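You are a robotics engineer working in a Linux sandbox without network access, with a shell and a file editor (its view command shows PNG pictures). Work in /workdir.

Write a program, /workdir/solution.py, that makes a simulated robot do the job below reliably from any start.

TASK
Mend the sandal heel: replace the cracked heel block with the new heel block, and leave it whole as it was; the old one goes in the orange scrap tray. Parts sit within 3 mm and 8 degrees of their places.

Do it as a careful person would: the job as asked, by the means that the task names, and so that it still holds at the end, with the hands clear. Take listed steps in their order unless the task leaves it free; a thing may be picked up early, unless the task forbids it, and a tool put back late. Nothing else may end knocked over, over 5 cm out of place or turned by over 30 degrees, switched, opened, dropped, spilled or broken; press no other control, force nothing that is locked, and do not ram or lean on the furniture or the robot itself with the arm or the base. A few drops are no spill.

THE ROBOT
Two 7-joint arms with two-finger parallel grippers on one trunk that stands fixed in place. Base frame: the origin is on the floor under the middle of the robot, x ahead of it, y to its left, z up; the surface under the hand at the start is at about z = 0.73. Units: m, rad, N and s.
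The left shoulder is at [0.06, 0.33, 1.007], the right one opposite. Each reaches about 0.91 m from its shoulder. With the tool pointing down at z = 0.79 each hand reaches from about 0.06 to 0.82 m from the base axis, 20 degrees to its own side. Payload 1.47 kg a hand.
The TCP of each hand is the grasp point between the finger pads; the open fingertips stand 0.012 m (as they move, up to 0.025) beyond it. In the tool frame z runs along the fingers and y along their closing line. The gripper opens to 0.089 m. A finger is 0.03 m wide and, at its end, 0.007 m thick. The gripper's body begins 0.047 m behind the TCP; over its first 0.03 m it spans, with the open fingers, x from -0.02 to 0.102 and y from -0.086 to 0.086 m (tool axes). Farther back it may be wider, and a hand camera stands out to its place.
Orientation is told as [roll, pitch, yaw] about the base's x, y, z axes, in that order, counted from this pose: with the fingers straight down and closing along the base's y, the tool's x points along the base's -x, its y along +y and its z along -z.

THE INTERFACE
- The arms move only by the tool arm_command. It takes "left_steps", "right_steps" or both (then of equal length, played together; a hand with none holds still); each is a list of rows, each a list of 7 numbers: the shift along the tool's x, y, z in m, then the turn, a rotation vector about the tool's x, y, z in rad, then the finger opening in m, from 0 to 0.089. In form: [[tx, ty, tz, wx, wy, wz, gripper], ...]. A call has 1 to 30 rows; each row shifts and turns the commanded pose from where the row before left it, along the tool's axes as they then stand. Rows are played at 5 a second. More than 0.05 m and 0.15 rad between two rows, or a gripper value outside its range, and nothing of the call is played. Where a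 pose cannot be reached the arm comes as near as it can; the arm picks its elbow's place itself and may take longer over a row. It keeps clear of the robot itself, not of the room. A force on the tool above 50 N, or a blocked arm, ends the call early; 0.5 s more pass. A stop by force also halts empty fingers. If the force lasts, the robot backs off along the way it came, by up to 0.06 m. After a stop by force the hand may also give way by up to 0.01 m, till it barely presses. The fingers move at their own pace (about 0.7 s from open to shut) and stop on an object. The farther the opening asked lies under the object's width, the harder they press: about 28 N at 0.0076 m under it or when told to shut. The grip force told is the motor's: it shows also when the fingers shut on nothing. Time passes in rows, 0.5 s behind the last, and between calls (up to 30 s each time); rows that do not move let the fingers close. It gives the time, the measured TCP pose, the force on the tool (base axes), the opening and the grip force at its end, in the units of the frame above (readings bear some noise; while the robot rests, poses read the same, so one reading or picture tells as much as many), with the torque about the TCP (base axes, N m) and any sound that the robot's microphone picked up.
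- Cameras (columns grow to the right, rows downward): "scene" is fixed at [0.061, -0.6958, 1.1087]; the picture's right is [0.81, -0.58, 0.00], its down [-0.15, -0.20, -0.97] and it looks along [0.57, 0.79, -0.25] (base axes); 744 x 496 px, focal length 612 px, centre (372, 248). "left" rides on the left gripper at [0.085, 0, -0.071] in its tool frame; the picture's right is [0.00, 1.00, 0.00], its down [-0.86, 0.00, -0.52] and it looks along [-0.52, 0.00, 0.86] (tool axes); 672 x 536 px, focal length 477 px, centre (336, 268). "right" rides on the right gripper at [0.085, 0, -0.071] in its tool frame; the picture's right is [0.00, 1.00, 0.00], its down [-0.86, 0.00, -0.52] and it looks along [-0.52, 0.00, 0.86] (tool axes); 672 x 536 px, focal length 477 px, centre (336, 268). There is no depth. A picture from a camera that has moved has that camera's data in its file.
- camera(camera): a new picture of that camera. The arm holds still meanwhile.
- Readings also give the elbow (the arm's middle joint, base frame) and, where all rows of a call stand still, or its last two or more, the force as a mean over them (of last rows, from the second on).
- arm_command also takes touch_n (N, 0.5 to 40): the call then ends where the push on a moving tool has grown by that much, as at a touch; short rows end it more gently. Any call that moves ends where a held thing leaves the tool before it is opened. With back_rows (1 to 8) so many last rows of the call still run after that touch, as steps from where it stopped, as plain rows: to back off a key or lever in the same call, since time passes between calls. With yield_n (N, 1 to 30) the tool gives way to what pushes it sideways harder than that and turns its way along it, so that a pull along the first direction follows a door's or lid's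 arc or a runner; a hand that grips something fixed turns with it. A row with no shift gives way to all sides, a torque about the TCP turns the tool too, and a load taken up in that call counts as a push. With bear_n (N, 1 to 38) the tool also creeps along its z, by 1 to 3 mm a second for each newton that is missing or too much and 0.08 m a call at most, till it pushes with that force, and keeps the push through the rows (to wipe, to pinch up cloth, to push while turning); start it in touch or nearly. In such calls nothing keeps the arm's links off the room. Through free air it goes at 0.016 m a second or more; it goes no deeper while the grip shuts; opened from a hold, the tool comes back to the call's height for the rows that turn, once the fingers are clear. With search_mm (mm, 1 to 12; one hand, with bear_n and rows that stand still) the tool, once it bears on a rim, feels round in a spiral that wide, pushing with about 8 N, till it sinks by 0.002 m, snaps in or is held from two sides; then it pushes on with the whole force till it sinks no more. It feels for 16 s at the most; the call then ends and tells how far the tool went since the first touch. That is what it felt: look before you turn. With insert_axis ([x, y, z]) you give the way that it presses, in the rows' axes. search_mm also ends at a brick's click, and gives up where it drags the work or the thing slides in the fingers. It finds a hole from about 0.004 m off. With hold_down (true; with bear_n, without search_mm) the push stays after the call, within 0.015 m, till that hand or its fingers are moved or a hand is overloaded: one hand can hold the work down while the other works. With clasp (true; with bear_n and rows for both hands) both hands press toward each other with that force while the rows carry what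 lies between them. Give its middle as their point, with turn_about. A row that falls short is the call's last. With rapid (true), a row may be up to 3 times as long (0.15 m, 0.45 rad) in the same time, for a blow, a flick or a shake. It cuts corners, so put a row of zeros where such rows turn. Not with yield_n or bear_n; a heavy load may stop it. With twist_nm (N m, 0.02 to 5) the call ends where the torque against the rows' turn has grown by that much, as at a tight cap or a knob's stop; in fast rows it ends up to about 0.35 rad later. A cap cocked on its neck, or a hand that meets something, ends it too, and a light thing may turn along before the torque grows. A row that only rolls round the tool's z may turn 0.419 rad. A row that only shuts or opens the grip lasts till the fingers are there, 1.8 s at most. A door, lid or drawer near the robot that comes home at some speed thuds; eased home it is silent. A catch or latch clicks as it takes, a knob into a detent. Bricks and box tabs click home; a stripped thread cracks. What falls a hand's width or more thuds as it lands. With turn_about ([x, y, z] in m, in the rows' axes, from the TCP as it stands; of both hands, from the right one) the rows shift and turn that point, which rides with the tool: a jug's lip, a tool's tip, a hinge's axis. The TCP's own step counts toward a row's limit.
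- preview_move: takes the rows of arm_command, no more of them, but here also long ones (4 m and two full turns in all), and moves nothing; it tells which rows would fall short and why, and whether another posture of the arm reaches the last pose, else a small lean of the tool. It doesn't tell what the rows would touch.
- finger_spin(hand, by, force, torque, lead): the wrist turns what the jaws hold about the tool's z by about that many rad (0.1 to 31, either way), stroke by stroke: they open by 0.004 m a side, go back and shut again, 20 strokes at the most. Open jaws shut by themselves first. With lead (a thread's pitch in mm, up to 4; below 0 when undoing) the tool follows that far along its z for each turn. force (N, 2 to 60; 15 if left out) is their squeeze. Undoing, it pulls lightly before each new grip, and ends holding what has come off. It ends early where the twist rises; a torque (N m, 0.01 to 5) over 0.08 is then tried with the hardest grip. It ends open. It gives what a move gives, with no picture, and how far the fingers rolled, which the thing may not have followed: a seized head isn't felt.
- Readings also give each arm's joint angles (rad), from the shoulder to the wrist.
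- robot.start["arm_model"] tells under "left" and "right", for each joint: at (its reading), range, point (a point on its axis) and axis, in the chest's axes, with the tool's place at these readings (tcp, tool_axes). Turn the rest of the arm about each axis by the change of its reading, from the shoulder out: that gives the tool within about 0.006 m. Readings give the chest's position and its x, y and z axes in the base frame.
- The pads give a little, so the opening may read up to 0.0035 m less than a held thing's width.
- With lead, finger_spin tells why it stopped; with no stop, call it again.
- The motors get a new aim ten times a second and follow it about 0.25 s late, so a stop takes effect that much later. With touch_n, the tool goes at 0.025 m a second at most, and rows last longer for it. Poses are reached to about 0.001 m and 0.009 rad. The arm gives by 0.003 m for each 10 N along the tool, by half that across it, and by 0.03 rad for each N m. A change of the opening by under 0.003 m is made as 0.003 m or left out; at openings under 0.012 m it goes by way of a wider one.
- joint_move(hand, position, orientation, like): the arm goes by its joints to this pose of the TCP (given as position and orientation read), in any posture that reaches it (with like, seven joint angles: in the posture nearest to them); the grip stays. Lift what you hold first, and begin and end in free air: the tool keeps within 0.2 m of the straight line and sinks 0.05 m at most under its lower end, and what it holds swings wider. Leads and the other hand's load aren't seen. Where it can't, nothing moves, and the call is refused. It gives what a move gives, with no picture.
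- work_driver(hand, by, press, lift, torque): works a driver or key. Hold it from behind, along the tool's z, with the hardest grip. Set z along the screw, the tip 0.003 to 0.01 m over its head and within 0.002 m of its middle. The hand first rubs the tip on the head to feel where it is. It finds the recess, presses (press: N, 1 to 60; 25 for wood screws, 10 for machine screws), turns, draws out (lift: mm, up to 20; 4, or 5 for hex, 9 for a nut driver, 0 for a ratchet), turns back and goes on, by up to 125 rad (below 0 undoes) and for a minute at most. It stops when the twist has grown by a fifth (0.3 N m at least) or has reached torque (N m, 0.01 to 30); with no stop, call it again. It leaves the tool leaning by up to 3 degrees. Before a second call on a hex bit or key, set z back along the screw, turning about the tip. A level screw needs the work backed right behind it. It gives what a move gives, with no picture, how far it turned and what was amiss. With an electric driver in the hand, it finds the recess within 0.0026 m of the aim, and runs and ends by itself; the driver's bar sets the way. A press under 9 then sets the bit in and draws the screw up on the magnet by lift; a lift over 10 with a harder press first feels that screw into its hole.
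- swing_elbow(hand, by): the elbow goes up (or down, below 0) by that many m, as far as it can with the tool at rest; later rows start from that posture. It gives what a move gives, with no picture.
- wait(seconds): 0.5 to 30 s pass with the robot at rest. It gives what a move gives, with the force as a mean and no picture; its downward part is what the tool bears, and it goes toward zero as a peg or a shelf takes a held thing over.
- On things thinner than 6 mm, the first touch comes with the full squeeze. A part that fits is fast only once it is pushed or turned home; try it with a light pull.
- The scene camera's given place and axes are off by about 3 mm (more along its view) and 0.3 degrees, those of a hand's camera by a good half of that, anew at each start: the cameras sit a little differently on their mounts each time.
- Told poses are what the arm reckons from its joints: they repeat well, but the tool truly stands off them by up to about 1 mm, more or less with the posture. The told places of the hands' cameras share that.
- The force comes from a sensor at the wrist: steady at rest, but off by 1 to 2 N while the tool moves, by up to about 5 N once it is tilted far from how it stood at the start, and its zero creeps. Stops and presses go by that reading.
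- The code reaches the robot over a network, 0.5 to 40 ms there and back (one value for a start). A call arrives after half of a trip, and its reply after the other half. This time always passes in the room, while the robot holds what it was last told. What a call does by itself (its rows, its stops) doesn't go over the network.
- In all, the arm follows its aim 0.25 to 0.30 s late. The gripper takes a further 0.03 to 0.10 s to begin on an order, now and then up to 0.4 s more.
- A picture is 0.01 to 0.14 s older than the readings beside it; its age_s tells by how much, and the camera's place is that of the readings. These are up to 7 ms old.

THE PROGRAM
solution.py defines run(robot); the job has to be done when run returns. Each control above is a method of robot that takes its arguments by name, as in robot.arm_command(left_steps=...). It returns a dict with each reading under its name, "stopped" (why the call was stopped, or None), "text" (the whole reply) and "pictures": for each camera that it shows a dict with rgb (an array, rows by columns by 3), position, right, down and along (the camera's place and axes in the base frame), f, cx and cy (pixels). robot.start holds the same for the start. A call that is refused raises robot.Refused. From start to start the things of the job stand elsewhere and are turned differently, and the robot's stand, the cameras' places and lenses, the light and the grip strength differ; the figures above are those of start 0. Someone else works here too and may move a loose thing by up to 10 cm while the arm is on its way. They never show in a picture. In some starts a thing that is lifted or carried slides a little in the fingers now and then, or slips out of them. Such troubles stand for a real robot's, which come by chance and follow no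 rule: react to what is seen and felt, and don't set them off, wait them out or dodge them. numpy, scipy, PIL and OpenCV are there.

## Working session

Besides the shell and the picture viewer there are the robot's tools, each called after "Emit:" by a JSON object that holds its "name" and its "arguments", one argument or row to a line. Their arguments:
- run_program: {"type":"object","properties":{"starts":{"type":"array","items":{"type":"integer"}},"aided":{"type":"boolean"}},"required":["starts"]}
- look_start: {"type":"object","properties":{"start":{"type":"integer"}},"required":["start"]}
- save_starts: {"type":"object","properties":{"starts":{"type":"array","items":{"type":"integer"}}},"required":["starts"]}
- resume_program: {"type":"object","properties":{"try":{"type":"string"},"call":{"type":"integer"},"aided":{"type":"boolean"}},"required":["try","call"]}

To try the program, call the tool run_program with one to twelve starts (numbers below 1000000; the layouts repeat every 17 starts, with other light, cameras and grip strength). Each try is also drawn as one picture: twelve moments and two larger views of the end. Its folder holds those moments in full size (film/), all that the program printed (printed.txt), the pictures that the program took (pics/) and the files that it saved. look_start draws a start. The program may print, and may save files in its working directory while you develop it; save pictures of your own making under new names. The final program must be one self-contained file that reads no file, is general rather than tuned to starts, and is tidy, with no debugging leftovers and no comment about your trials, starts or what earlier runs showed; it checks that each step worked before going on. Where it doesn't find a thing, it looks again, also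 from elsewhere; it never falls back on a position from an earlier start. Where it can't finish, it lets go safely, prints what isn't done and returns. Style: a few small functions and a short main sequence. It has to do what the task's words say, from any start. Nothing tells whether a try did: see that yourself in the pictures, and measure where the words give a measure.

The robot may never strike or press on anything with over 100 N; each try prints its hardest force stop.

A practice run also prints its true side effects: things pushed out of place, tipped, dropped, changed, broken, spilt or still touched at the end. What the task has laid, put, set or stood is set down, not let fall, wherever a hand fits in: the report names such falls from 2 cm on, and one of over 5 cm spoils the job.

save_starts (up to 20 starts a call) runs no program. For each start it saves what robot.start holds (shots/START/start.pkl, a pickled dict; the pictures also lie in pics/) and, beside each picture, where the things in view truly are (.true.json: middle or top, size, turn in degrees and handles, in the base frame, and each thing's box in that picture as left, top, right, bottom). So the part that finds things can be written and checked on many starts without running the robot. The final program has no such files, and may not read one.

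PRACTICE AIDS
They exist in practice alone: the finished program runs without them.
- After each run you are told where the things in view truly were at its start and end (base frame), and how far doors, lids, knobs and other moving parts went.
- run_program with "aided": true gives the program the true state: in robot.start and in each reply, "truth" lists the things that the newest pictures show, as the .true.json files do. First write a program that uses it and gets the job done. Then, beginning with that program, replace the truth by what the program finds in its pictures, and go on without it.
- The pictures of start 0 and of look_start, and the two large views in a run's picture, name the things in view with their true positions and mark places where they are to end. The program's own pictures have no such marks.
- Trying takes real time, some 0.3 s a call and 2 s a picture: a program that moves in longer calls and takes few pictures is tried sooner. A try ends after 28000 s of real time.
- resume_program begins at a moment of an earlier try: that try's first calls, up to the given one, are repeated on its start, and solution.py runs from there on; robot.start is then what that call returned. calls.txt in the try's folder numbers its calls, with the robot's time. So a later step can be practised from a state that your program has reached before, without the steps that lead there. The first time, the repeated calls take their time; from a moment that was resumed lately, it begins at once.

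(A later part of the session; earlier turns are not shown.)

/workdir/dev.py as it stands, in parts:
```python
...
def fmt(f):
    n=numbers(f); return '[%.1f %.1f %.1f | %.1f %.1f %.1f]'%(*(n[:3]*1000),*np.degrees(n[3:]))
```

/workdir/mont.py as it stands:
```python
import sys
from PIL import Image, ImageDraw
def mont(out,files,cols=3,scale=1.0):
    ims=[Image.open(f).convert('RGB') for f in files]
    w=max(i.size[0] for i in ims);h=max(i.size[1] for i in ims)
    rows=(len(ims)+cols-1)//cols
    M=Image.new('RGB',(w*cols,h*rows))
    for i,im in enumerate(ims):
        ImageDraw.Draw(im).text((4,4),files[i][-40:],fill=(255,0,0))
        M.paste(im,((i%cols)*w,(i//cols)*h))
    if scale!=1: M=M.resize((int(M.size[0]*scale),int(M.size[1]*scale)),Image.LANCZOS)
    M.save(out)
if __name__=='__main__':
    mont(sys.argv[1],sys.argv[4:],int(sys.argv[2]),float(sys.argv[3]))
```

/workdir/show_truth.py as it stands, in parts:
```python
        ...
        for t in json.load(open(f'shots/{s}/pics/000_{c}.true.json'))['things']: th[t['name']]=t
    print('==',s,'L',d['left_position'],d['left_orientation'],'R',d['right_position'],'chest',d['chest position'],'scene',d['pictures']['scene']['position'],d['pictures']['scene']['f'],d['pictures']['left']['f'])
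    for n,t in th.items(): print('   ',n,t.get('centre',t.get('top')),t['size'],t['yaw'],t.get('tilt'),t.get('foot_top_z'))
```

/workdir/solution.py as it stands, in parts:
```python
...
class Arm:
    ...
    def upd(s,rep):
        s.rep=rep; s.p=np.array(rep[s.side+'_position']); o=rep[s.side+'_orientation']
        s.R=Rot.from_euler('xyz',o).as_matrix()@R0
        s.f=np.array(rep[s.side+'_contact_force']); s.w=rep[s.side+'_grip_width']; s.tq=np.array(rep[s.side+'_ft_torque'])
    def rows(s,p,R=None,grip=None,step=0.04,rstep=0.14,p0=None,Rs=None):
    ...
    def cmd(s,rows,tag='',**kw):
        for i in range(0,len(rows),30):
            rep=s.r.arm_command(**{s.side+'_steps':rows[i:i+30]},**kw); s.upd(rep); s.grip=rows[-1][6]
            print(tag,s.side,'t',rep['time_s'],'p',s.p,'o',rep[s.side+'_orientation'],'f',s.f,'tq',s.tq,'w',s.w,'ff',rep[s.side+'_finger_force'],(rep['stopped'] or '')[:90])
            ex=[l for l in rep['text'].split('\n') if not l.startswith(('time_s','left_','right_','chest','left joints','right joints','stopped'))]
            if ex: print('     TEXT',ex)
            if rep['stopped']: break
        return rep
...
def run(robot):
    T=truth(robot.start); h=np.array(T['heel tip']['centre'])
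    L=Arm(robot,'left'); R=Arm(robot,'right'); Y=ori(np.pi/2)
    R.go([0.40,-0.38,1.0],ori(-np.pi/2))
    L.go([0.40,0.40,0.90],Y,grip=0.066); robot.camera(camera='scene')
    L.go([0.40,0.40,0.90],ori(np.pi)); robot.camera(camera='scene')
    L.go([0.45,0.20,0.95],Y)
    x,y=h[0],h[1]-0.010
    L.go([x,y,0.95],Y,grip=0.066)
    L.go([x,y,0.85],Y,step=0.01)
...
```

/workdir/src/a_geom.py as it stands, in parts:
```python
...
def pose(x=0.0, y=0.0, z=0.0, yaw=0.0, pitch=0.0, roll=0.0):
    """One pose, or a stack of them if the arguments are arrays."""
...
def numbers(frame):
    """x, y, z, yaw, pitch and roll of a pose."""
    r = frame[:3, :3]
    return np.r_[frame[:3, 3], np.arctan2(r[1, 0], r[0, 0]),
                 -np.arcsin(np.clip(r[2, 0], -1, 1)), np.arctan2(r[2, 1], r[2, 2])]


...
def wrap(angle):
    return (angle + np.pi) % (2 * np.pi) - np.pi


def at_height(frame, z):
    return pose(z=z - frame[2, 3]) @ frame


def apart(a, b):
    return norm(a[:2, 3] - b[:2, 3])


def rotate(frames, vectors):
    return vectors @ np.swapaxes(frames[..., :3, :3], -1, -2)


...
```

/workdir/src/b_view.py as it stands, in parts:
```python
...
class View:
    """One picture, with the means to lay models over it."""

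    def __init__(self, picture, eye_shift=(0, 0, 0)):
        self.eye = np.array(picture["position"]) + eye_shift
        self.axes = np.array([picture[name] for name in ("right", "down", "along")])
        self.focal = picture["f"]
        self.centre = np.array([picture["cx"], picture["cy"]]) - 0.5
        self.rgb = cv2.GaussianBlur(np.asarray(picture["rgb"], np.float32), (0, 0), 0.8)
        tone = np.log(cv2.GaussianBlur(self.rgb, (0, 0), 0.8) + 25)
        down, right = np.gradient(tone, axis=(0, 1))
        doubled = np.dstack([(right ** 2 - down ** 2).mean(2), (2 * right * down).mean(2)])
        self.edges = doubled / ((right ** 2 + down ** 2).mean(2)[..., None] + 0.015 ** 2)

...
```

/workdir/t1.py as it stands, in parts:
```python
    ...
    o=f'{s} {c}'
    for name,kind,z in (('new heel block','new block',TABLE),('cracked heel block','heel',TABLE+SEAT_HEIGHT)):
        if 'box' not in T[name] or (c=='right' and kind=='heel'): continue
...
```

```bash
cd /workdir; cat > src/c_hand.py <<'E'


# ------------------------------------------------------------------- hands

OPEN, WIDE = 0.068, 0.089
PAD_DEPTH, SHUT_DEPTH = 0.0228, 0.0246      # fingertips under the TCP: on a layer, and shut
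TRAVEL = TABLE + 0.20
TOOL_AXES = np.array([1, -1, -1])


class Stuck(Exception):
    """The job can't go on."""


class Slipped(Exception):
    """A layer is no longer in the fingers."""


class Hand:
    def __init__(self, robot, side):
        self.robot, self.side = robot, side
        start = robot.start
        self.shoulder = np.add(start["chest position"], start["arm_model"][side]["point"][0])
        outward = np.sign(self.shoulder[1])
        self.rest = pose(0.40, 0.42 * outward, TABLE + 0.27, -outward * np.pi / 2)
        self.eye_shift = np.zeros(3)
        self.table_colour = np.median(start["pictures"][side]["rgb"][:180].reshape(-1, 3), 0)
        self.opening, self.holding = WIDE, False
        self.read(start)
        self.aim = self.pose

    def read(self, reply):
        self.text, self.stopped = reply["text"], reply["stopped"]
        self.pose = pose(*reply[self.side + "_position"], *reply[self.side + "_orientation"][::-1]) @ pose(yaw=np.pi)
        self.force = np.array(reply[self.side + "_contact_force"])
        self.width = reply[self.side + "_grip_width"]

    def look(self):
        picture = self.robot.camera(camera=self.side)["pictures"][self.side]
        return View(picture, self.table_colour, rotate(self.pose, self.eye_shift))

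    def bearing(self, frame):
        return np.arctan2(frame[1, 3] - self.shoulder[1], frame[0, 3] - self.shoulder[0])

    def twist(self, frame):
        """The last joint's angle, roughly: zero with the camera away from the shoulder."""
        return wrap(numbers(frame)[3] - self.bearing(frame))

    def radius(self, z):
        """How far from the shoulder the tool can point straight down at that height."""
        return 0.076 + np.sqrt(0.64 ** 2 - (z + 0.247 - self.shoulder[2]) ** 2)

    def can_reach(self, frame):
        return (abs(self.twist(frame)) < 2.55
                and 0.25 < norm(frame[:2, 3] - self.shoulder[:2]) < self.radius(frame[2, 3] + 0.06))

    def within_reach(self, frame):
        out = frame[:2, 3] - self.shoulder[:2]
        return pose(*(out * min(0, self.radius(frame[2, 3]) / norm(out) - 1))) @ frame

    def play(self, steps, **options):
        rows = [[*(step[:3, 3] * TOOL_AXES), *(Rotation.from_matrix(step[:3, :3]).as_rotvec() * TOOL_AXES),
                 self.opening] for step in steps]
        self.read(self.robot.arm_command(**{self.side + "_steps": np.array(rows).tolist()}, **options))

    def move(self, goal, step=0.03, touch=None):
        """Go straight to a pose. With touch, stop at that force and tell whether it was met."""
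        ends = np.array([numbers(self.aim), numbers(goal)])
        ends[:, 3] = [self.bearing(frame) + self.twist(frame) for frame in (self.aim, goal)]
        change = ends[1] - ends[0]
        frames = pose(*np.linspace(*ends, 2 + int(max(norm(change[:3]) / step, np.abs(change[3:]).sum() / 0.14))).T)
        steps = inv(frames[:-1]) @ frames[1:]
        for first in range(0, len(steps), 30):
            self.play(steps[first:first + 30], **({"touch_n": touch} if touch else {}))
            if self.stopped:
                break
        miss = numbers(inv(goal) @ self.pose)
        arrived = not self.stopped and norm(miss[:3]) < 0.008 and norm(miss[3:]) < 0.05
        self.aim = goal.copy()
        if not arrived:
            self.aim[:3, 3] = self.pose[:3, 3]
            if norm(miss[3:]) > 0.02:
                self.aim = self.pose
        self.check_hold()
        if not arrived and not (touch and self.stopped):
            raise Stuck(f"the {self.side} hand can't get where it has to go")
        return not arrived

    def check_hold(self):
        if self.holding and self.width < self.opening + 0.003:
            self.holding = False
            raise Slipped

    def settle(self, goal):
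        """Go to a pose, then take out what the arm's friction left over."""
        self.move(goal, 0.01)
        for _ in range(3):
            miss = goal[:3, 3] - self.pose[:3, 3]
            if norm(miss) > 0.0004:
                self.move(pose(*(0.8 * miss)) @ self.aim)

    def shift(self, z, step=0.03, touch=None):
        return self.move(pose(z=z) @ self.aim, step, touch)

    def travel(self, goal, height=TRAVEL):
        """Go up, across and down to a pose."""
        if self.aim[2, 3] < height - 0.005:
            self.move(self.within_reach(at_height(self.aim, height)))
        if goal[2, 3] < height - 0.005:
            self.move(self.within_reach(at_height(goal, height)))
        self.move(goal)

    def grip(self, opening):
        self.opening, self.holding = opening, False
        self.play([pose()])

    def press(self, force, **options):
        """Bear straight down on what is under the fingers."""
        down = rotate(inv(self.pose), np.array([0, 0, -1.0])) * TOOL_AXES
        self.play([pose()] * 8, bear_n=force, insert_axis=down.tolist(), **options)

    def retire(self):
        if apart(self.aim, self.rest) > 0.02:
            self.travel(self.rest)
E
python3 - <<'E'
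s=open('src/b_view.py').read()
s=s.replace("def __init__(self, picture, eye_shift=(0, 0, 0)):\n","def __init__(self, picture, table_colour, eye_shift=(0, 0, 0)):\n        self.table_colour = table_colour\n")
open('src/b_view.py','w').write(s)
E
cat > shim.py <<'E'


# ---- practice shim
import json as _json, traceback as _tb, inspect as _insp
_LOG=open('log.txt','w')
def log(*a): print(*a,file=_LOG,flush=True)
def fmt(f):
    if f is None: return 'None'
    n=numbers(f); return '[%.1f %.1f %.1f | %.1f %.1f %.1f]'%(*(n[:3]*1000),*np.degrees(n[3:]))
class Spy:
    def __init__(s,r): s.r=r; s.start=r.start; s.Refused=r.Refused; s.n=0; s.last=r.start; s.shots=[]; s.truth=r.start.get('truth')
    def who(s): return '>'.join([f.function for f in _insp.stack(0)[2:9] if f.filename.endswith('solution.py') and f.function not in('play','_run','run','f')][::-1])
    def __getattr__(s,name):
        def f(**k):
            rep=getattr(s.r,name)(**k); s.n+=1
            if name=='camera':
                c=k['camera']; s.truth=rep.get('truth')
                s.shots.append(dict(n=s.n,cam=c,who=s.who(),truth=s.truth,pos=s.last.get(c+'_position'),ori=s.last.get(c+'_orientation'),width=s.last.get(c+'_grip_width'),eye=list(map(float,rep['pictures'][c]['position']))))
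                _json.dump(s.shots,open('shots.json','w'))
                log(s.n,'PIC',c,s.who(),' '.join('%s%s/%s/%s'%(t['name'].replace('heel ','')[:5],t['centre'],t['yaw'],t['tilt']) for t in (s.truth or []) if t['name'] in('heel tip','heel lift','heel trim','new heel block','cracked heel block','lasted sandal','scrap tray')).replace('0.','.').replace(', ',','))
            elif 'time_s' in rep:
                s.last=rep; h='left' if ('left_steps' in k or k.get('hand')=='left') else 'right'
                ex=[l for l in rep['text'].split('\n') if not l.startswith(('time_s','left_','right_','chest','left joints','right joints','stops so far')) and 'changed by as much' not in l]
                log(s.n,'t%.0f'%rep['time_s'],h[0].upper(),s.who(),len(k.get(h+'_steps',[])),{a:b for a,b in k.items() if 'steps' not in a and a!='insert_axis'} or '',rep[h+'_position'],rep[h+'_orientation'],'F',rep[h+'_contact_force'],'w',rep[h+'_grip_width'],'el',round(rep[h+'_elbow'][2],2),'j7',rep[h+'_joint angles'][6],'STOP' if rep['stopped'] else '',ex or '')
            else: log(s.n,name,rep['text'])
            return rep
        return f
_run=run
def run(robot):
    try: _run(Spy(robot))
    except Exception: log(_tb.format_exc()); raise
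E
cat > exp.py <<'E'
def run(robot):
    T={t['name']:t for t in robot.start['truth']}; t=T['cracked heel block']
    seat=pose(*t['centre'][:2],t['foot_top_z'][0],np.radians(t['yaw']))@pose(0.002)
    L,R=Hand(robot,'left'),Hand(robot,'right')
    R.retire()
    L.travel(pose(0.62,0.07,1.02,-np.pi/2)); L.look()
    L.travel(seat@pose(0.01,0,0.11)); L.look()
    L.grip(0); L.settle(seat@pose(z=HEEL_HEIGHT+SHUT_DEPTH+0.005)); L.shift(-0.012,0.001,3); L.shift(0.03)
    L.opening=WIDE
    L.move(seat@pose(-0.01,0,0.11,np.pi)); L.look()
    L.opening=OPEN
    g=seat@pose(0.01,0,LEVEL['tip']+0.002+PAD_DEPTH,np.pi)
    L.move(pose(z=0.02)@g); L.settle(g)
    spot=seat@pose(0.08,0,0.02)
    R.opening=0
    hold=pose(*spot[:3,3],R.bearing(spot)+np.pi/2,0,0.7)@pose(z=SHUT_DEPTH)
    R.travel(hold@pose(z=0.12))
    R.move(pose(z=0.025)@hold,0.015)
    robot.camera(camera='scene')
    R.shift(-0.04,0.002,3)
    R.press(14,hold_down=True)
    L.look()
    L.grip(0.043)
    L.shift(0.012,0.001)
    robot.camera(camera='scene')
    R.play([pose()])
    R.shift(0.025,0.005)
    R.move(hold@pose(z=0.12))
    R.retire()
    L.shift(-0.014,0.001,5)
    L.grip(OPEN); L.shift(0.03); L.look(); L.opening=0
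    L.move(seat@pose(z=0.11))
    L.settle(seat@pose(z=HEEL_HEIGHT+SHUT_DEPTH+0.006)); L.shift(-0.012,0.001,3)
    for f in (12,16,20,24,28,32,36):
        L.press(f)
        if 'snap' in L.text: break
    L.look()
    L.play([pose()]); L.play([pose(z=0.004)]); L.play([pose(z=0.004)]); L.aim=L.pose
    L.shift(-0.012,0.001,3); L.shift(0.04); L.look()
E
cat src/*.py exp.py shim.py > solution.py
```

```text
(no output)
```

Emit:
{"name": "run_program", "arguments": {
  "starts": [2,9],
  "aided": true
}}

```text
start 2: the program crashed; ended at 29 s after 20 calls; force stops 0; side effects: none; picture: runs/007_start2/film.png
truly, at the start (base frame, m): new heel block middle [0.537, 0.259, 0.743], turned 115.0 degrees; heel trim middle [0.61, 0.132, 0.848], turned -90.0 degrees; heel lift middle [0.61, 0.132, 0.856], turned -90.0 degrees; heel tip middle [0.61, 0.132, 0.865], turned -90.0 degrees; cracked heel block middle [0.61, 0.132, 0.831], turned -90.0 degrees; orange scrap tray top [0.57, -0.195, 0.734], turned -90.0 degrees; letter i slug middle [0.53, 0.355, 0.742], turned -90.0 degrees; figure seven slug middle [0.53, 0.405, 0.742], turned -90.0 degrees; letter l slug middle [0.59, 0.355, 0.742], turned -90.0 degrees; letter r slug middle [0.59, 0.405, 0.742], turned -90.0 degrees; lasted sandal middle [0.61, 0.042, 0.804], turned -90.0 degrees; thumb nut middle [0.655, 0.35, 0.738], turned 180.0 degrees; thumb nut middle [0.655, 0.41, 0.738], turned 180.0 degrees; keeper plate middle [0.525, 0.547, 0.734], turned -90.0 degrees; scrap tray middle [0.57, -0.195, 0.745], turned -90.0 degrees; heeling cradle middle [0.61, 0.045, 0.777], turned -90.0 degrees
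truly, at the end (base frame, m): new heel block middle [0.537, 0.259, 0.743], turned 115.0 degrees; heel trim middle [0.61, 0.132, 0.848], turned -90.0 degrees; heel lift middle [0.61, 0.132, 0.856], turned -90.0 degrees; heel tip middle [0.61, 0.132, 0.865], turned -90.0 degrees; cracked heel block middle [0.61, 0.132, 0.831], turned -90.0 degrees; orange scrap tray top [0.57, -0.195, 0.734], turned -90.0 degrees; lasted sandal middle [0.61, 0.042, 0.804], turned -90.0 degrees; heeling cradle middle [0.61, 0.045, 0.777], turned -90.0 degrees; scrap tray middle [0.57, -0.195, 0.745], turned -90.0 degrees; heel leaflet middle [0.858, 0.173, 0.863], turned -95.0 degrees; thumb nut middle [0.655, 0.35, 0.738], turned 180.0 degrees; letter l slug middle [0.59, 0.355, 0.742], turned -90.0 degrees; letter i slug middle [0.53, 0.355, 0.742], turned -90.0 degrees; letter r slug middle [0.59, 0.405, 0.742], turned -90.0 degrees; thumb nut middle [0.655, 0.41, 0.738], turned 180.0 degrees
Traceback (most recent call last):
  File "solution.py", line 420, in run
    try: _run(Spy(robot))
         ~~~~^^^^^^^^^^^^
  File "solution.py", line 368, in run
    R.travel(hold@pose(z=0.12))
    ~~~~~~~~^^^^^^^^^^^^^^^^^^^
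  File "solution.py", line 338, in travel
    self.move(goal)
    ~~~~~~~~~^^^^^^
  File "solution.py", line 313, in move
    raise Stuck(f"the {self.side} hand can't get where it has to go")
<run_path>.Stuck: the right hand can't get where it has to go

start 9: the program crashed; ended at 29 s after 18 calls; force stops 0; side effects: none; picture: runs/007_start9/film.png
truly, at the start (base frame, m): new heel block middle [0.687, 0.283, 0.743], turned -101.0 degrees; heel trim middle [0.71, 0.183, 0.848], turned -90.0 degrees; heel lift middle [0.71, 0.183, 0.856], turned -90.0 degrees; heel tip middle [0.71, 0.183, 0.865], turned -90.0 degrees; cracked heel block middle [0.71, 0.182, 0.831], turned -90.0 degrees; orange scrap tray top [0.67, -0.145, 0.734], turned -90.0 degrees; scrap tray middle [0.67, -0.145, 0.745], turned -90.0 degrees
truly, at the end (base frame, m): new heel block middle [0.687, 0.283, 0.743], turned -101.0 degrees; heel trim middle [0.71, 0.183, 0.848], turned -90.0 degrees; heel lift middle [0.71, 0.183, 0.856], turned -90.0 degrees; heel tip middle [0.71, 0.183, 0.865], turned -90.0 degrees; cracked heel block middle [0.71, 0.182, 0.831], turned -90.0 degrees; orange scrap tray top [0.67, -0.145, 0.734], turned -90.0 degrees; lasted sandal middle [0.71, 0.092, 0.804], turned -90.0 degrees; heeling cradle middle [0.71, 0.095, 0.777], turned -90.0 degrees; scrap tray middle [0.67, -0.145, 0.745], turned -90.0 degrees; thumb nut middle [0.755, 0.4, 0.738], turned -180.0 degrees; letter l slug middle [0.69, 0.405, 0.742], turned -90.0 degrees; letter i slug middle [0.63, 0.405, 0.742], turned -90.0 degrees; heel leaflet middle [0.979, 0.334, 0.863], turned -92.0 degrees; letter r slug middle [0.69, 0.455, 0.742], turned -90.0 degrees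; thumb nut middle [0.755, 0.46, 0.738], turned -180.0 degrees; figure seven slug middle [0.63, 0.455, 0.742], turned -90.0 degrees
Traceback (most recent call last):
  File "solution.py", line 420, in run
    try: _run(Spy(robot))
         ~~~~^^^^^^^^^^^^
  File "solution.py", line 368, in run
    R.travel(hold@pose(z=0.12))
    ~~~~~~~~^^^^^^^^^^^^^^^^^^^
  File "solution.py", line 338, in travel
    self.move(goal)
    ~~~~~~~~~^^^^^^
  File "solution.py", line 313, in move
    raise Stuck(f"the {self.side} hand can't get where it has to go")
<run_path>.Stuck: the right hand can't get where it has to go
```

```bash
cd /workdir; cut -c1-330 runs/007_start2/log.txt | grep -v PIC; tail -1 runs/007_start9/log.txt
```

```text
1 t3 R retire>travel>move 13  [0.4, -0.4202, 0.9997] [0.0, 0.0, -1.569] F [0.0, -0.3, 0.1] w 0.0887 el 1.29 j7 -1.712  
2 t6 L travel>move 12  [0.6207, 0.0702, 1.0194] [0.004, 0.004, 1.576] F [0.4, -0.3, 0.2] w 0.0887 el 1.23 j7 -1.285  
4 t8 L travel>move 4  [0.6099, 0.1204, 0.9292] [0.002, 0.005, 1.573] F [0.2, 0.1, 0.0] w 0.0887 el 1.24 j7 -1.389  
6 t9 L grip 1  [0.6097, 0.1205, 0.9288] [0.002, 0.005, 1.573] F [0.2, 0.0, 0.2] w 0.0 el 1.24 j7 -1.389  
7 t10 L settle>move 4  [0.61, 0.1305, 0.8985] [0.003, 0.003, 1.573] F [0.2, 0.2, -0.2] w 0.0 el 1.24 j7 -1.417  
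8 t11 L settle>move 1  [0.6101, 0.1307, 0.899] [0.002, 0.005, 1.575] F [0.2, 0.3, 0.0] w 0.0 el 1.24 j7 -1.417  
9 t12 L settle>move 1  [0.6103, 0.1298, 0.8991] [0.002, 0.005, 1.573] F [0.1, 0.0, 0.1] w 0.0 el 1.24 j7 -1.415  
10 t13 L settle>move 1  [0.6103, 0.1299, 0.8991] [0.002, 0.005, 1.574] F [0.0, 0.3, 0.0] w 0.0 el 1.24 j7 -1.415  
11 t15 L shift>move 13 {'touch_n': 3} [0.61, 0.1296, 0.8937] [0.002, 0.005, 1.574] F [0.1, 0.4, 0.4] w 0.0 el 1.24 j7 -1.415 STOP 
12 t16 L shift>move 2  [0.6095, 0.1297, 0.9239] [0.002, 0.004, 1.574] F [0.4, 0.0, 0.1] w 0.0 el 1.25 j7 -1.398  
13 t21 L move 23  [0.6092, 0.1397, 0.9285] [-0.002, 0.0, -1.564] F [0.0, -0.2, -0.1] w 0.0887 el 1.22 j7 1.508  
15 t22 L move 2  [0.6102, 0.1206, 0.9051] [-0.002, 0.002, -1.564] F [0.3, 0.4, 0.4] w 0.0676 el 1.21 j7 1.529  
16 t24 L settle>move 3  [0.6097, 0.1205, 0.8851] [-0.002, 0.0, -1.566] F [0.3, 0.0, 0.0] w 0.0676 el 1.2 j7 1.517  
17 t24 L settle>move 1  [0.6099, 0.1194, 0.8851] [0.0, 0.0, -1.566] F [-0.2, 0.0, 0.1] w 0.0676 el 1.2 j7 1.518  
18 t25 L settle>move 1  [0.6097, 0.1204, 0.8851] [0.0, 0.0, -1.566] F [-0.1, 0.4, 0.0] w 0.0676 el 1.2 j7 1.517  
19 t26 L settle>move 1  [0.61, 0.1193, 0.8841] [0.0, 0.0, -1.564] F [0.1, -0.1, 0.2] w 0.0676 el 1.2 j7 1.518  
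20 t29 R travel>move 20  [0.5807, -0.0871, 0.9664] [-0.445, 0.002, -1.185] F [0.1, 0.0, 0.2] w 0.0 el 1.1 j7 -1.524  ['right hand out of reach, approached as far as the arm can: row 13 (row 13: the arm is stretched; short by 0.009 m and 0.017 rad)']
Traceback (most recent call last):
  File "solution.py", line 420, in run
    try: _run(Spy(robot))
         ~~~~^^^^^^^^^^^^
  File "solution.py", line 368, in run
    R.travel(hold@pose(z=0.12))
    ~~~~~~~~^^^^^^^^^^^^^^^^^^^
  File "solution.py", line 338, in travel
    self.move(goal)
    ~~~~~~~~~^^^^^^
  File "solution.py", line 313, in move
    raise Stuck(f"the {self.side} hand can't get where it has to go")
<run_path>.Stuck: the right hand can't get where it has to go
```

```bash
cd /workdir; sed -i 's/np.pi\/2,0,0.7)/np.pi\/2,0,-0.7)/' exp.py; sed -i 's/if norm(miss) > 0.0004:/if np.abs(miss).max() > 0.0006:/; s/pose(\*(0.8 \* miss))/pose(*(0.6 * miss))/' src/c_hand.py; cat src/*.py exp.py shim.py > solution.py
```

```text
(no output)
```

Emit:
{"name": "run_program", "arguments": {
  "starts": [2,9],
  "aided": true
}}

```text
start 2: the program crashed; ended at 38 s after 24 calls; force stops 0; side effects: wj heel tip is still touched; picture: runs/008_start2/film.png
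truly, at the start (base frame, m): new heel block middle [0.537, 0.259, 0.743], turned 115.0 degrees; heel trim middle [0.61, 0.132, 0.848], turned -90.0 degrees; heel lift middle [0.61, 0.132, 0.856], turned -90.0 degrees; heel tip middle [0.61, 0.132, 0.865], turned -90.0 degrees; cracked heel block middle [0.61, 0.132, 0.831], turned -90.0 degrees; orange scrap tray top [0.57, -0.195, 0.734], turned -90.0 degrees; letter i slug middle [0.53, 0.355, 0.742], turned -90.0 degrees; figure seven slug middle [0.53, 0.405, 0.742], turned -90.0 degrees; letter l slug middle [0.59, 0.355, 0.742], turned -90.0 degrees; letter r slug middle [0.59, 0.405, 0.742], turned -90.0 degrees; lasted sandal middle [0.61, 0.042, 0.804], turned -90.0 degrees; thumb nut middle [0.655, 0.35, 0.738], turned 180.0 degrees; thumb nut middle [0.655, 0.41, 0.738], turned 180.0 degrees; keeper plate middle [0.525, 0.547, 0.734], turned -90.0 degrees; scrap tray middle [0.57, -0.195, 0.745], turned -90.0 degrees; heeling cradle middle [0.61, 0.045, 0.777], turned -90.0 degrees
truly, at the end (base frame, m): new heel block middle [0.537, 0.259, 0.743], turned 115.0 degrees; heel trim middle [0.609, 0.133, 0.848], turned -90.0 degrees; heel lift middle [0.609, 0.133, 0.856], turned -90.0 degrees; heel tip middle [0.61, 0.132, 0.875], turned -90.0 degrees; cracked heel block middle [0.609, 0.133, 0.831], turned -90.0 degrees; lasted sandal middle [0.61, 0.043, 0.804], turned -90.0 degrees; heeling cradle middle [0.61, 0.045, 0.777], turned -90.0 degrees; heel leaflet middle [0.858, 0.173, 0.863], turned -95.0 degrees; scrap tray middle [0.57, -0.195, 0.745], turned -90.0 degrees; thumb nut middle [0.655, 0.35, 0.738], turned 180.0 degrees; letter l slug middle [0.59, 0.355, 0.742], turned -90.0 degrees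; letter i slug middle [0.53, 0.355, 0.742], turned -90.0 degrees; letter r slug middle [0.59, 0.405, 0.742], turned -90.0 degrees; thumb nut middle [0.655, 0.41, 0.738], turned 180.0 degrees
Traceback (most recent call last):
  File "solution.py", line 420, in run
    try: _run(Spy(robot))
         ~~~~^^^^^^^^^^^^
  File "solution.py", line 378, in run
    R.shift(0.025,0.005)
    ~~~~~~~^^^^^^^^^^^^^
  File "solution.py", line 330, in shift
    return self.move(pose(z=z) @ self.aim, step, touch)
           ~~~~~~~~~^^^^^^^^^^^^^^^^^^^^^^^^^^^^^^^^^^^
  File "solution.py", line 313, in move
    raise Stuck(f"the {self.side} hand can't get where it has to go")
<run_path>.Stuck: the right hand can't get where it has to go

start 9: the program crashed; ended at 40 s after 24 calls; force stops 0; side effects: wj heel tip is still touched; picture: runs/008_start9/film.png
truly, at the start (base frame, m): new heel block middle [0.687, 0.283, 0.743], turned -101.0 degrees; heel trim middle [0.71, 0.183, 0.848], turned -90.0 degrees; heel lift middle [0.71, 0.183, 0.856], turned -90.0 degrees; heel tip middle [0.71, 0.183, 0.865], turned -90.0 degrees; cracked heel block middle [0.71, 0.182, 0.831], turned -90.0 degrees; orange scrap tray top [0.67, -0.145, 0.734], turned -90.0 degrees; scrap tray middle [0.67, -0.145, 0.745], turned -90.0 degrees
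truly, at the end (base frame, m): new heel block middle [0.687, 0.283, 0.743], turned -101.0 degrees; heel trim middle [0.709, 0.183, 0.848], turned -90.0 degrees; heel lift middle [0.709, 0.183, 0.856], turned -90.0 degrees; heel tip middle [0.71, 0.182, 0.875], turned -90.0 degrees; cracked heel block middle [0.709, 0.183, 0.831], turned -90.0 degrees; lasted sandal middle [0.71, 0.093, 0.804], turned -90.0 degrees; heeling cradle middle [0.71, 0.095, 0.777], turned -90.0 degrees; scrap tray middle [0.67, -0.145, 0.745], turned -90.0 degrees; letter l slug middle [0.69, 0.405, 0.742], turned -90.0 degrees; thumb nut middle [0.755, 0.4, 0.738], turned -180.0 degrees; letter i slug middle [0.63, 0.405, 0.742], turned -90.0 degrees; heel leaflet middle [0.979, 0.334, 0.863], turned -92.0 degrees; letter r slug middle [0.69, 0.455, 0.742], turned -90.0 degrees; thumb nut middle [0.755, 0.46, 0.738], turned -180.0 degrees; figure seven slug middle [0.63, 0.455, 0.742], turned -90.0 degrees
Traceback (most recent call last):
  File "solution.py", line 420, in run
    try: _run(Spy(robot))
         ~~~~^^^^^^^^^^^^
  File "solution.py", line 378, in run
    R.shift(0.025,0.005)
    ~~~~~~~^^^^^^^^^^^^^
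  File "solution.py", line 330, in shift
    return self.move(pose(z=z) @ self.aim, step, touch)
           ~~~~~~~~~^^^^^^^^^^^^^^^^^^^^^^^^^^^^^^^^^^^
  File "solution.py", line 313, in move
    raise Stuck(f"the {self.side} hand can't get where it has to go")
<run_path>.Stuck: the right hand can't get where it has to go
```

```bash
cd /workdir; for s in 2 9; do grep -E '^[0-9]+ t' runs/008_start$s/log.txt | tail -8 | cut -c1-330; done; python3 mont.py v/a.png 2 1 $(ls runs/008_start2/pics/*_scene.png | tail -1) $(ls runs/008_start9/pics/*_scene.png | tail -1)
```

```text
14 t25 R travel>move 15  [0.5331, -0.0018, 0.9484] [0.7, 0.0, -0.967] F [0.6, -0.4, 0.4] w 0.0 el 1.29 j7 -1.508  
15 t27 R move 7  [0.596, 0.0421, 0.8818] [0.7, 0.0, -0.965] F [0.0, -0.1, 0.3] w 0.0 el 1.25 j7 -1.429  
17 t29 R shift>move 21 {'touch_n': 3} [0.5962, 0.0422, 0.8706] [0.703, 0.0, -0.965] F [-0.1, 0.5, 0.7] w 0.0 el 1.25 j7 -1.422 STOP 
18 t31 R press 8 {'bear_n': 14, 'hold_down': True} [0.5987, 0.0443, 0.8687] [0.726, -0.005, -0.965] F [-0.9, 0.1, 13.8] w 0.0 el 1.24 j7 -1.415  
20 t32 L grip 1  [0.6098, 0.1203, 0.8862] [0.005, 0.0, -1.567] F [2.7, 0.7, 2.5] w 0.0519 el 1.2 j7 1.515  
21 t36 L shift>move 13  [0.6096, 0.1202, 0.8971] [0.004, 0.0, -1.567] F [0.4, 0.2, -0.1] w 0.0519 el 1.2 j7 1.524  ['heard: pop']
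23 t36 R  1  [0.598, 0.046, 0.8679] [0.726, -0.004, -0.962] F [-1.4, 1.3, 13.9] w 0.0 el 1.24 j7 -1.415  
24 t38 R shift>move 6  [0.596, 0.0412, 0.8799] [0.698, -0.004, -0.962] F [0.3, 0.0, 0.1] w 0.0 el 1.25 j7 -1.419  
14 t26 R travel>move 18  [0.6313, 0.0489, 0.949] [0.704, -0.005, -0.986] F [-0.2, -0.6, -0.4] w 0.0 el 1.26 j7 -1.539  
15 t28 R move 7  [0.6963, 0.0915, 0.8828] [0.704, -0.005, -0.986] F [-0.5, -1.0, -0.6] w 0.0 el 1.19 j7 -1.531  
17 t31 R shift>move 21 {'touch_n': 3} [0.696, 0.092, 0.8709] [0.704, -0.005, -0.986] F [-0.4, -0.2, 0.1] w 0.0 el 1.18 j7 -1.525 STOP 
18 t33 R press 8 {'bear_n': 14, 'hold_down': True} [0.6982, 0.0937, 0.8693] [0.728, -0.011, -0.984] F [-2.2, -0.4, 13.3] w 0.0 el 1.18 j7 -1.518  
20 t34 L grip 1  [0.7099, 0.1702, 0.8862] [0.004, 0.0, -1.569] F [1.3, 0.8, 2.0] w 0.052 el 1.11 j7 1.4  
21 t37 L shift>move 13  [0.7094, 0.17, 0.8968] [0.0, -0.001, -1.569] F [-0.2, 0.1, -0.4] w 0.052 el 1.11 j7 1.407  ['heard: pop']
23 t38 R  1  [0.6976, 0.0952, 0.8685] [0.73, -0.009, -0.983] F [-2.6, 1.1, 13.3] w 0.0 el 1.18 j7 -1.52  
24 t40 R shift>move 6  [0.6964, 0.0911, 0.8793] [0.705, -0.002, -0.984] F [0.2, -0.5, -0.4] w 0.0 el 1.19 j7 -1.52  
```

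View /workdir/v/a.png

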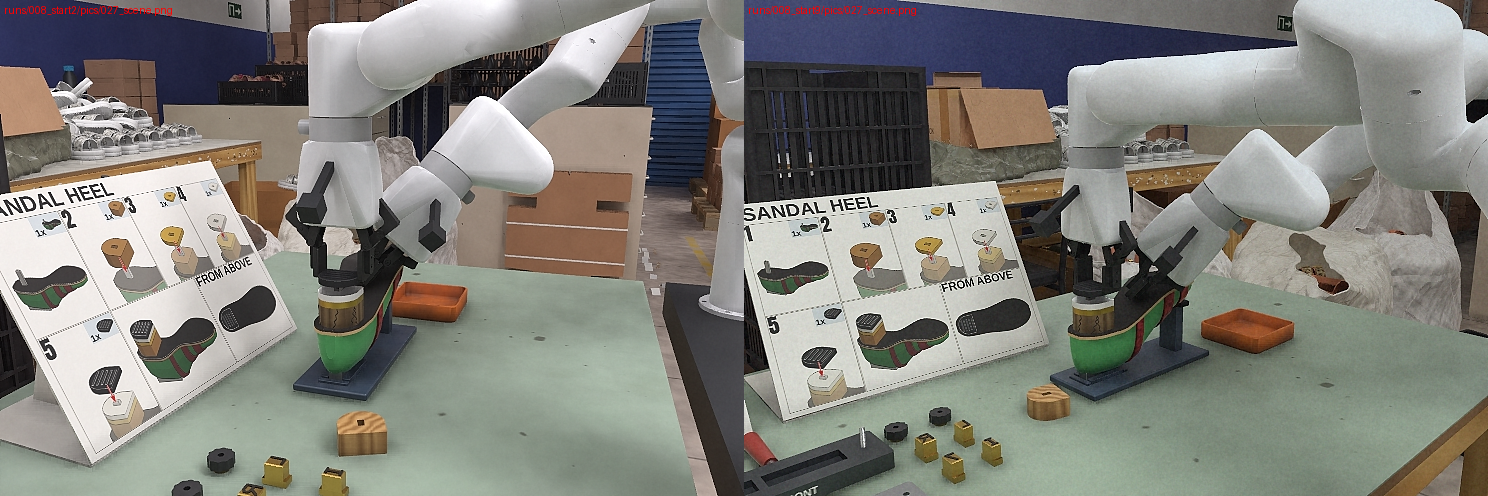

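```bash
cd /workdir && ls -la . src runs && cat src/a_geom.py
```

```text
.:
total 84
drwxr-xr-x  8 agent agent  4096 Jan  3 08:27 .
drwxr-xr-x 22 root  root   4096 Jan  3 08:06 ..
-rw-r--r--  1 agent agent  1058 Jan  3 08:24 dev.py
-rw-r--r--  1 agent agent  1537 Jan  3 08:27 exp.py
-rw-r--r--  1 agent agent  2073 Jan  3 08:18 lib0.py
-rw-r--r--  1 agent agent   617 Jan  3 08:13 mont.py
drwxr-xr-x  2 agent agent  4096 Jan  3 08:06 pics
drwxr-xr-x 16 agent agent  4096 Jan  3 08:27 runs
-rw-r--r--  1 agent agent  2253 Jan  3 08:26 shim.py
drwxr-xr-x 19 agent agent  4096 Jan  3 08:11 shots
-rw-r--r--  1 agent agent   579 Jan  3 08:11 show_truth.py
-rw-r--r--  1 agent agent 19432 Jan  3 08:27 solution.py
drwxr-xr-x  2 agent agent  4096 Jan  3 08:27 src
drwxr-xr-x  3 agent agent  4096 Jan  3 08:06 start0
-rw-r--r--  1 agent agent   779 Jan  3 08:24 t1.py
drwxr-xr-x  2 agent agent  4096 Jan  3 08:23 v
-rw-r--r--  1 agent agent   638 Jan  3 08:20 vis0.py

runs:
total 64
drwxr-xr-x 16 agent agent 4096 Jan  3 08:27 .
drwxr-xr-x  8 agent agent 4096 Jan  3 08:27 ..
drwxr-xr-x  4 agent agent 4096 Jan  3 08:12 002_start2
drwxr-xr-x  4 agent agent 4096 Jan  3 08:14 003_start2
drwxr-xr-x  4 agent agent 4096 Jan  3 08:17 004_start2
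drwxr-xr-x  4 agent agent 4096 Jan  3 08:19 005_start1
drwxr-xr-x  4 agent agent 4096 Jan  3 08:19 005_start14
drwxr-xr-x  4 agent agent 4096 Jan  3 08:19 005_start3
drwxr-xr-x  4 agent agent 4096 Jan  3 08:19 005_start4
drwxr-xr-x  4 agent agent 4096 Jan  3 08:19 005_start5
drwxr-xr-x  4 agent agent 4096 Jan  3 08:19 005_start9
drwxr-xr-x  4 agent agent 4096 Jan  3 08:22 006_start2
drwxr-xr-x  4 agent agent 4096 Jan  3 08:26 007_start2
drwxr-xr-x  4 agent agent 4096 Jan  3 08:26 007_start9
drwxr-xr-x  4 agent agent 4096 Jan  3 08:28 008_start2
drwxr-xr-x  4 agent agent 4096 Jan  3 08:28 008_start9

src:
total 32
drwxr-xr-x 2 agent agent 4096 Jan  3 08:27 .
drwxr-xr-x 8 agent agent 4096 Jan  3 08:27 ..
-rw-r--r-- 1 agent agent 4964 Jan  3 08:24 a_geom.py
-rw-r--r-- 1 agent agent 5485 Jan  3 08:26 b_view.py
-rw-r--r-- 1 agent agent 5193 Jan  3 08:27 c_hand.py
"""Replace the cracked block in a sandal's heel.

The heel is a stack of D-shaped layers on a flat spike: block, trim, lift and
a tip that snaps on. The left hand unstacks and restacks them; the right hand
holds the sandal down and serves the side of the table that the left can't reach.

Poses are 4x4 matrices. A layer's frame lies in its underside, at the middle of
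its slot, with x toward its flat face. A hand's frame lies at the TCP, with x
toward the camera and z toward the wrist.
"""
import itertools

import cv2
import numpy as np
from numpy.linalg import inv, norm
from scipy import ndimage
from scipy.spatial.transform import Rotation

TABLE = 0.73
RADIUS, FLAT, SLOT = 0.026, 0.022, (0.0064, 0.0039)
THICK = {"tip": 0.0085, "lift": 0.008, "trim": 0.008, "old block": 0.026, "new block": 0.026}
LEVEL = {"tip": 0.042, "lift": 0.034, "trim": 0.026, "old block": 0.0, "new block": 0.0}
SEAT_HEIGHT, SPIKE_HEIGHT, HEEL_HEIGHT = 0.088, 0.0475, 0.0513
TRAY_HALF, TRAY_RIM, TRAY_FLOOR = 0.06, 0.03, 0.004


# ---------------------------------------------------------------- geometry

def pose(x=0.0, y=0.0, z=0.0, yaw=0.0, pitch=0.0, roll=0.0):
    """One pose, or a stack of them if the arguments are arrays."""
    values = np.stack(np.broadcast_arrays(x, y, z, yaw, pitch, roll), -1).astype(float)
    flat = values.reshape(-1, 6)
    result = np.tile(np.eye(4), (len(flat), 1, 1))
    result[:, :3, :3] = Rotation.from_euler("ZYX", flat[:, 3:]).as_matrix()
    result[:, :3, 3] = flat[:, :3]
    return result if values.ndim > 1 else result[0]


def numbers(frame):
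    """x, y, z, yaw, pitch and roll of a pose."""
    r = frame[:3, :3]
    return np.r_[frame[:3, 3], np.arctan2(r[1, 0], r[0, 0]),
                 -np.arcsin(np.clip(r[2, 0], -1, 1)), np.arctan2(r[2, 1], r[2, 2])]


def pose_grid(**ranges):
    return pose(**dict(zip(ranges, np.meshgrid(*ranges.values(), indexing="ij"))))


def span(half, step):
    return np.arange(-round(half / step), round(half / step) + 1) * step


def wrap(angle):
    return (angle + np.pi) % (2 * np.pi) - np.pi


def at_height(frame, z):
    return pose(z=z - frame[2, 3]) @ frame


def apart(a, b):
    return norm(a[:2, 3] - b[:2, 3])


def rotate(frames, vectors):
    return vectors @ np.swapaxes(frames[..., :3, :3], -1, -2)


def place(frames, points):
    return rotate(frames, points) + frames[..., None, :3, 3]


# ------------------------------------------------------------- edge models
# A model has one row per edge point: the point, the edge's direction, and the
# normal of the face that must look at the camera for the edge to show.

def segment(start, end, count, facing=(0, 0, 1)):
    start, end = np.array(start, float), np.array(end, float)
    along = (end - start) / norm(end - start)
    return np.array([[start + (end - start) * (i + 0.5) / count, along, facing] for i in range(count)])


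def arc(z, first, last, count):
    return np.array([[(RADIUS * np.cos(a), RADIUS * np.sin(a), z), (-np.sin(a), np.cos(a), 0), (0, 0, 1)]
                     for a in np.linspace(first, last, 2 * count + 1)[1::2]])


def rectangle(x, y, z, count, corner=0.0):
    sides = [((x, corner - y), (x, y - corner)), ((x - corner, y), (corner - x, y)),
             ((-x, y - corner), (-x, corner - y)), ((corner - x, -y), (x - corner, -y))]
    return np.vstack([segment((*a, z), (*b, z), count) for a, b in sides])


def outline(z):
    x, y = FLAT - 0.003, RADIUS - 0.003
    return np.vstack([arc(z, np.pi / 2, 3 * np.pi / 2, 24),
                      segment((0, -RADIUS, z), (x, -RADIUS, z), 7),
                      segment((FLAT, -y, z), (FLAT, y, z), 15),
                      segment((x, RADIUS, z), (0, RADIUS, z), 7)])


def on_wall(model):
    """The same ring of edges, showing only where the wall faces the camera."""
    model[:, 2] = np.cross(model[:, 1], (0, 0, 1))
    return model


def layer_model(kind):
    edges = [outline(THICK[kind]), on_wall(outline(0))]
    if kind != "tip":
        edges.append(rectangle(*SLOT, THICK[kind], 3, 0.001))
    return np.vstack(edges)


def spike_model(level):
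    """The spike as far as it stands out over a stack of that height."""
    x, y, shoulder = 0.006, 0.0035, SPIKE_HEIGHT - 0.002
    count = 2 + int((shoulder - level) / 0.008)
    shank = [segment((a * x, b * y, level), (a * x, b * y, shoulder), count, (a, 0, 0))
             for a in (-1, 1) for b in (-1, 1)]
    sides = [segment((-x, b * y, shoulder), (x, b * y, shoulder), 3) for b in (-1, 1)]
    return np.vstack([rectangle(x - 0.001, y - 0.001, SPIKE_HEIGHT, 4, 0.0005), *shank, *sides,
                      on_wall(rectangle(x, y, shoulder, 3, 0.001)), on_wall(rectangle(x, y, level, 3, 0.001))])


MODEL = {kind: layer_model(kind) for kind in THICK}
MODEL["heel"] = np.vstack([outline(LEVEL["tip"] + THICK["tip"])]
                          + [on_wall(outline(z)) for z in set(LEVEL.values())])
MODEL["tray"] = rectangle(TRAY_HALF, TRAY_HALF, TRAY_RIM, 12, 0.015)
```

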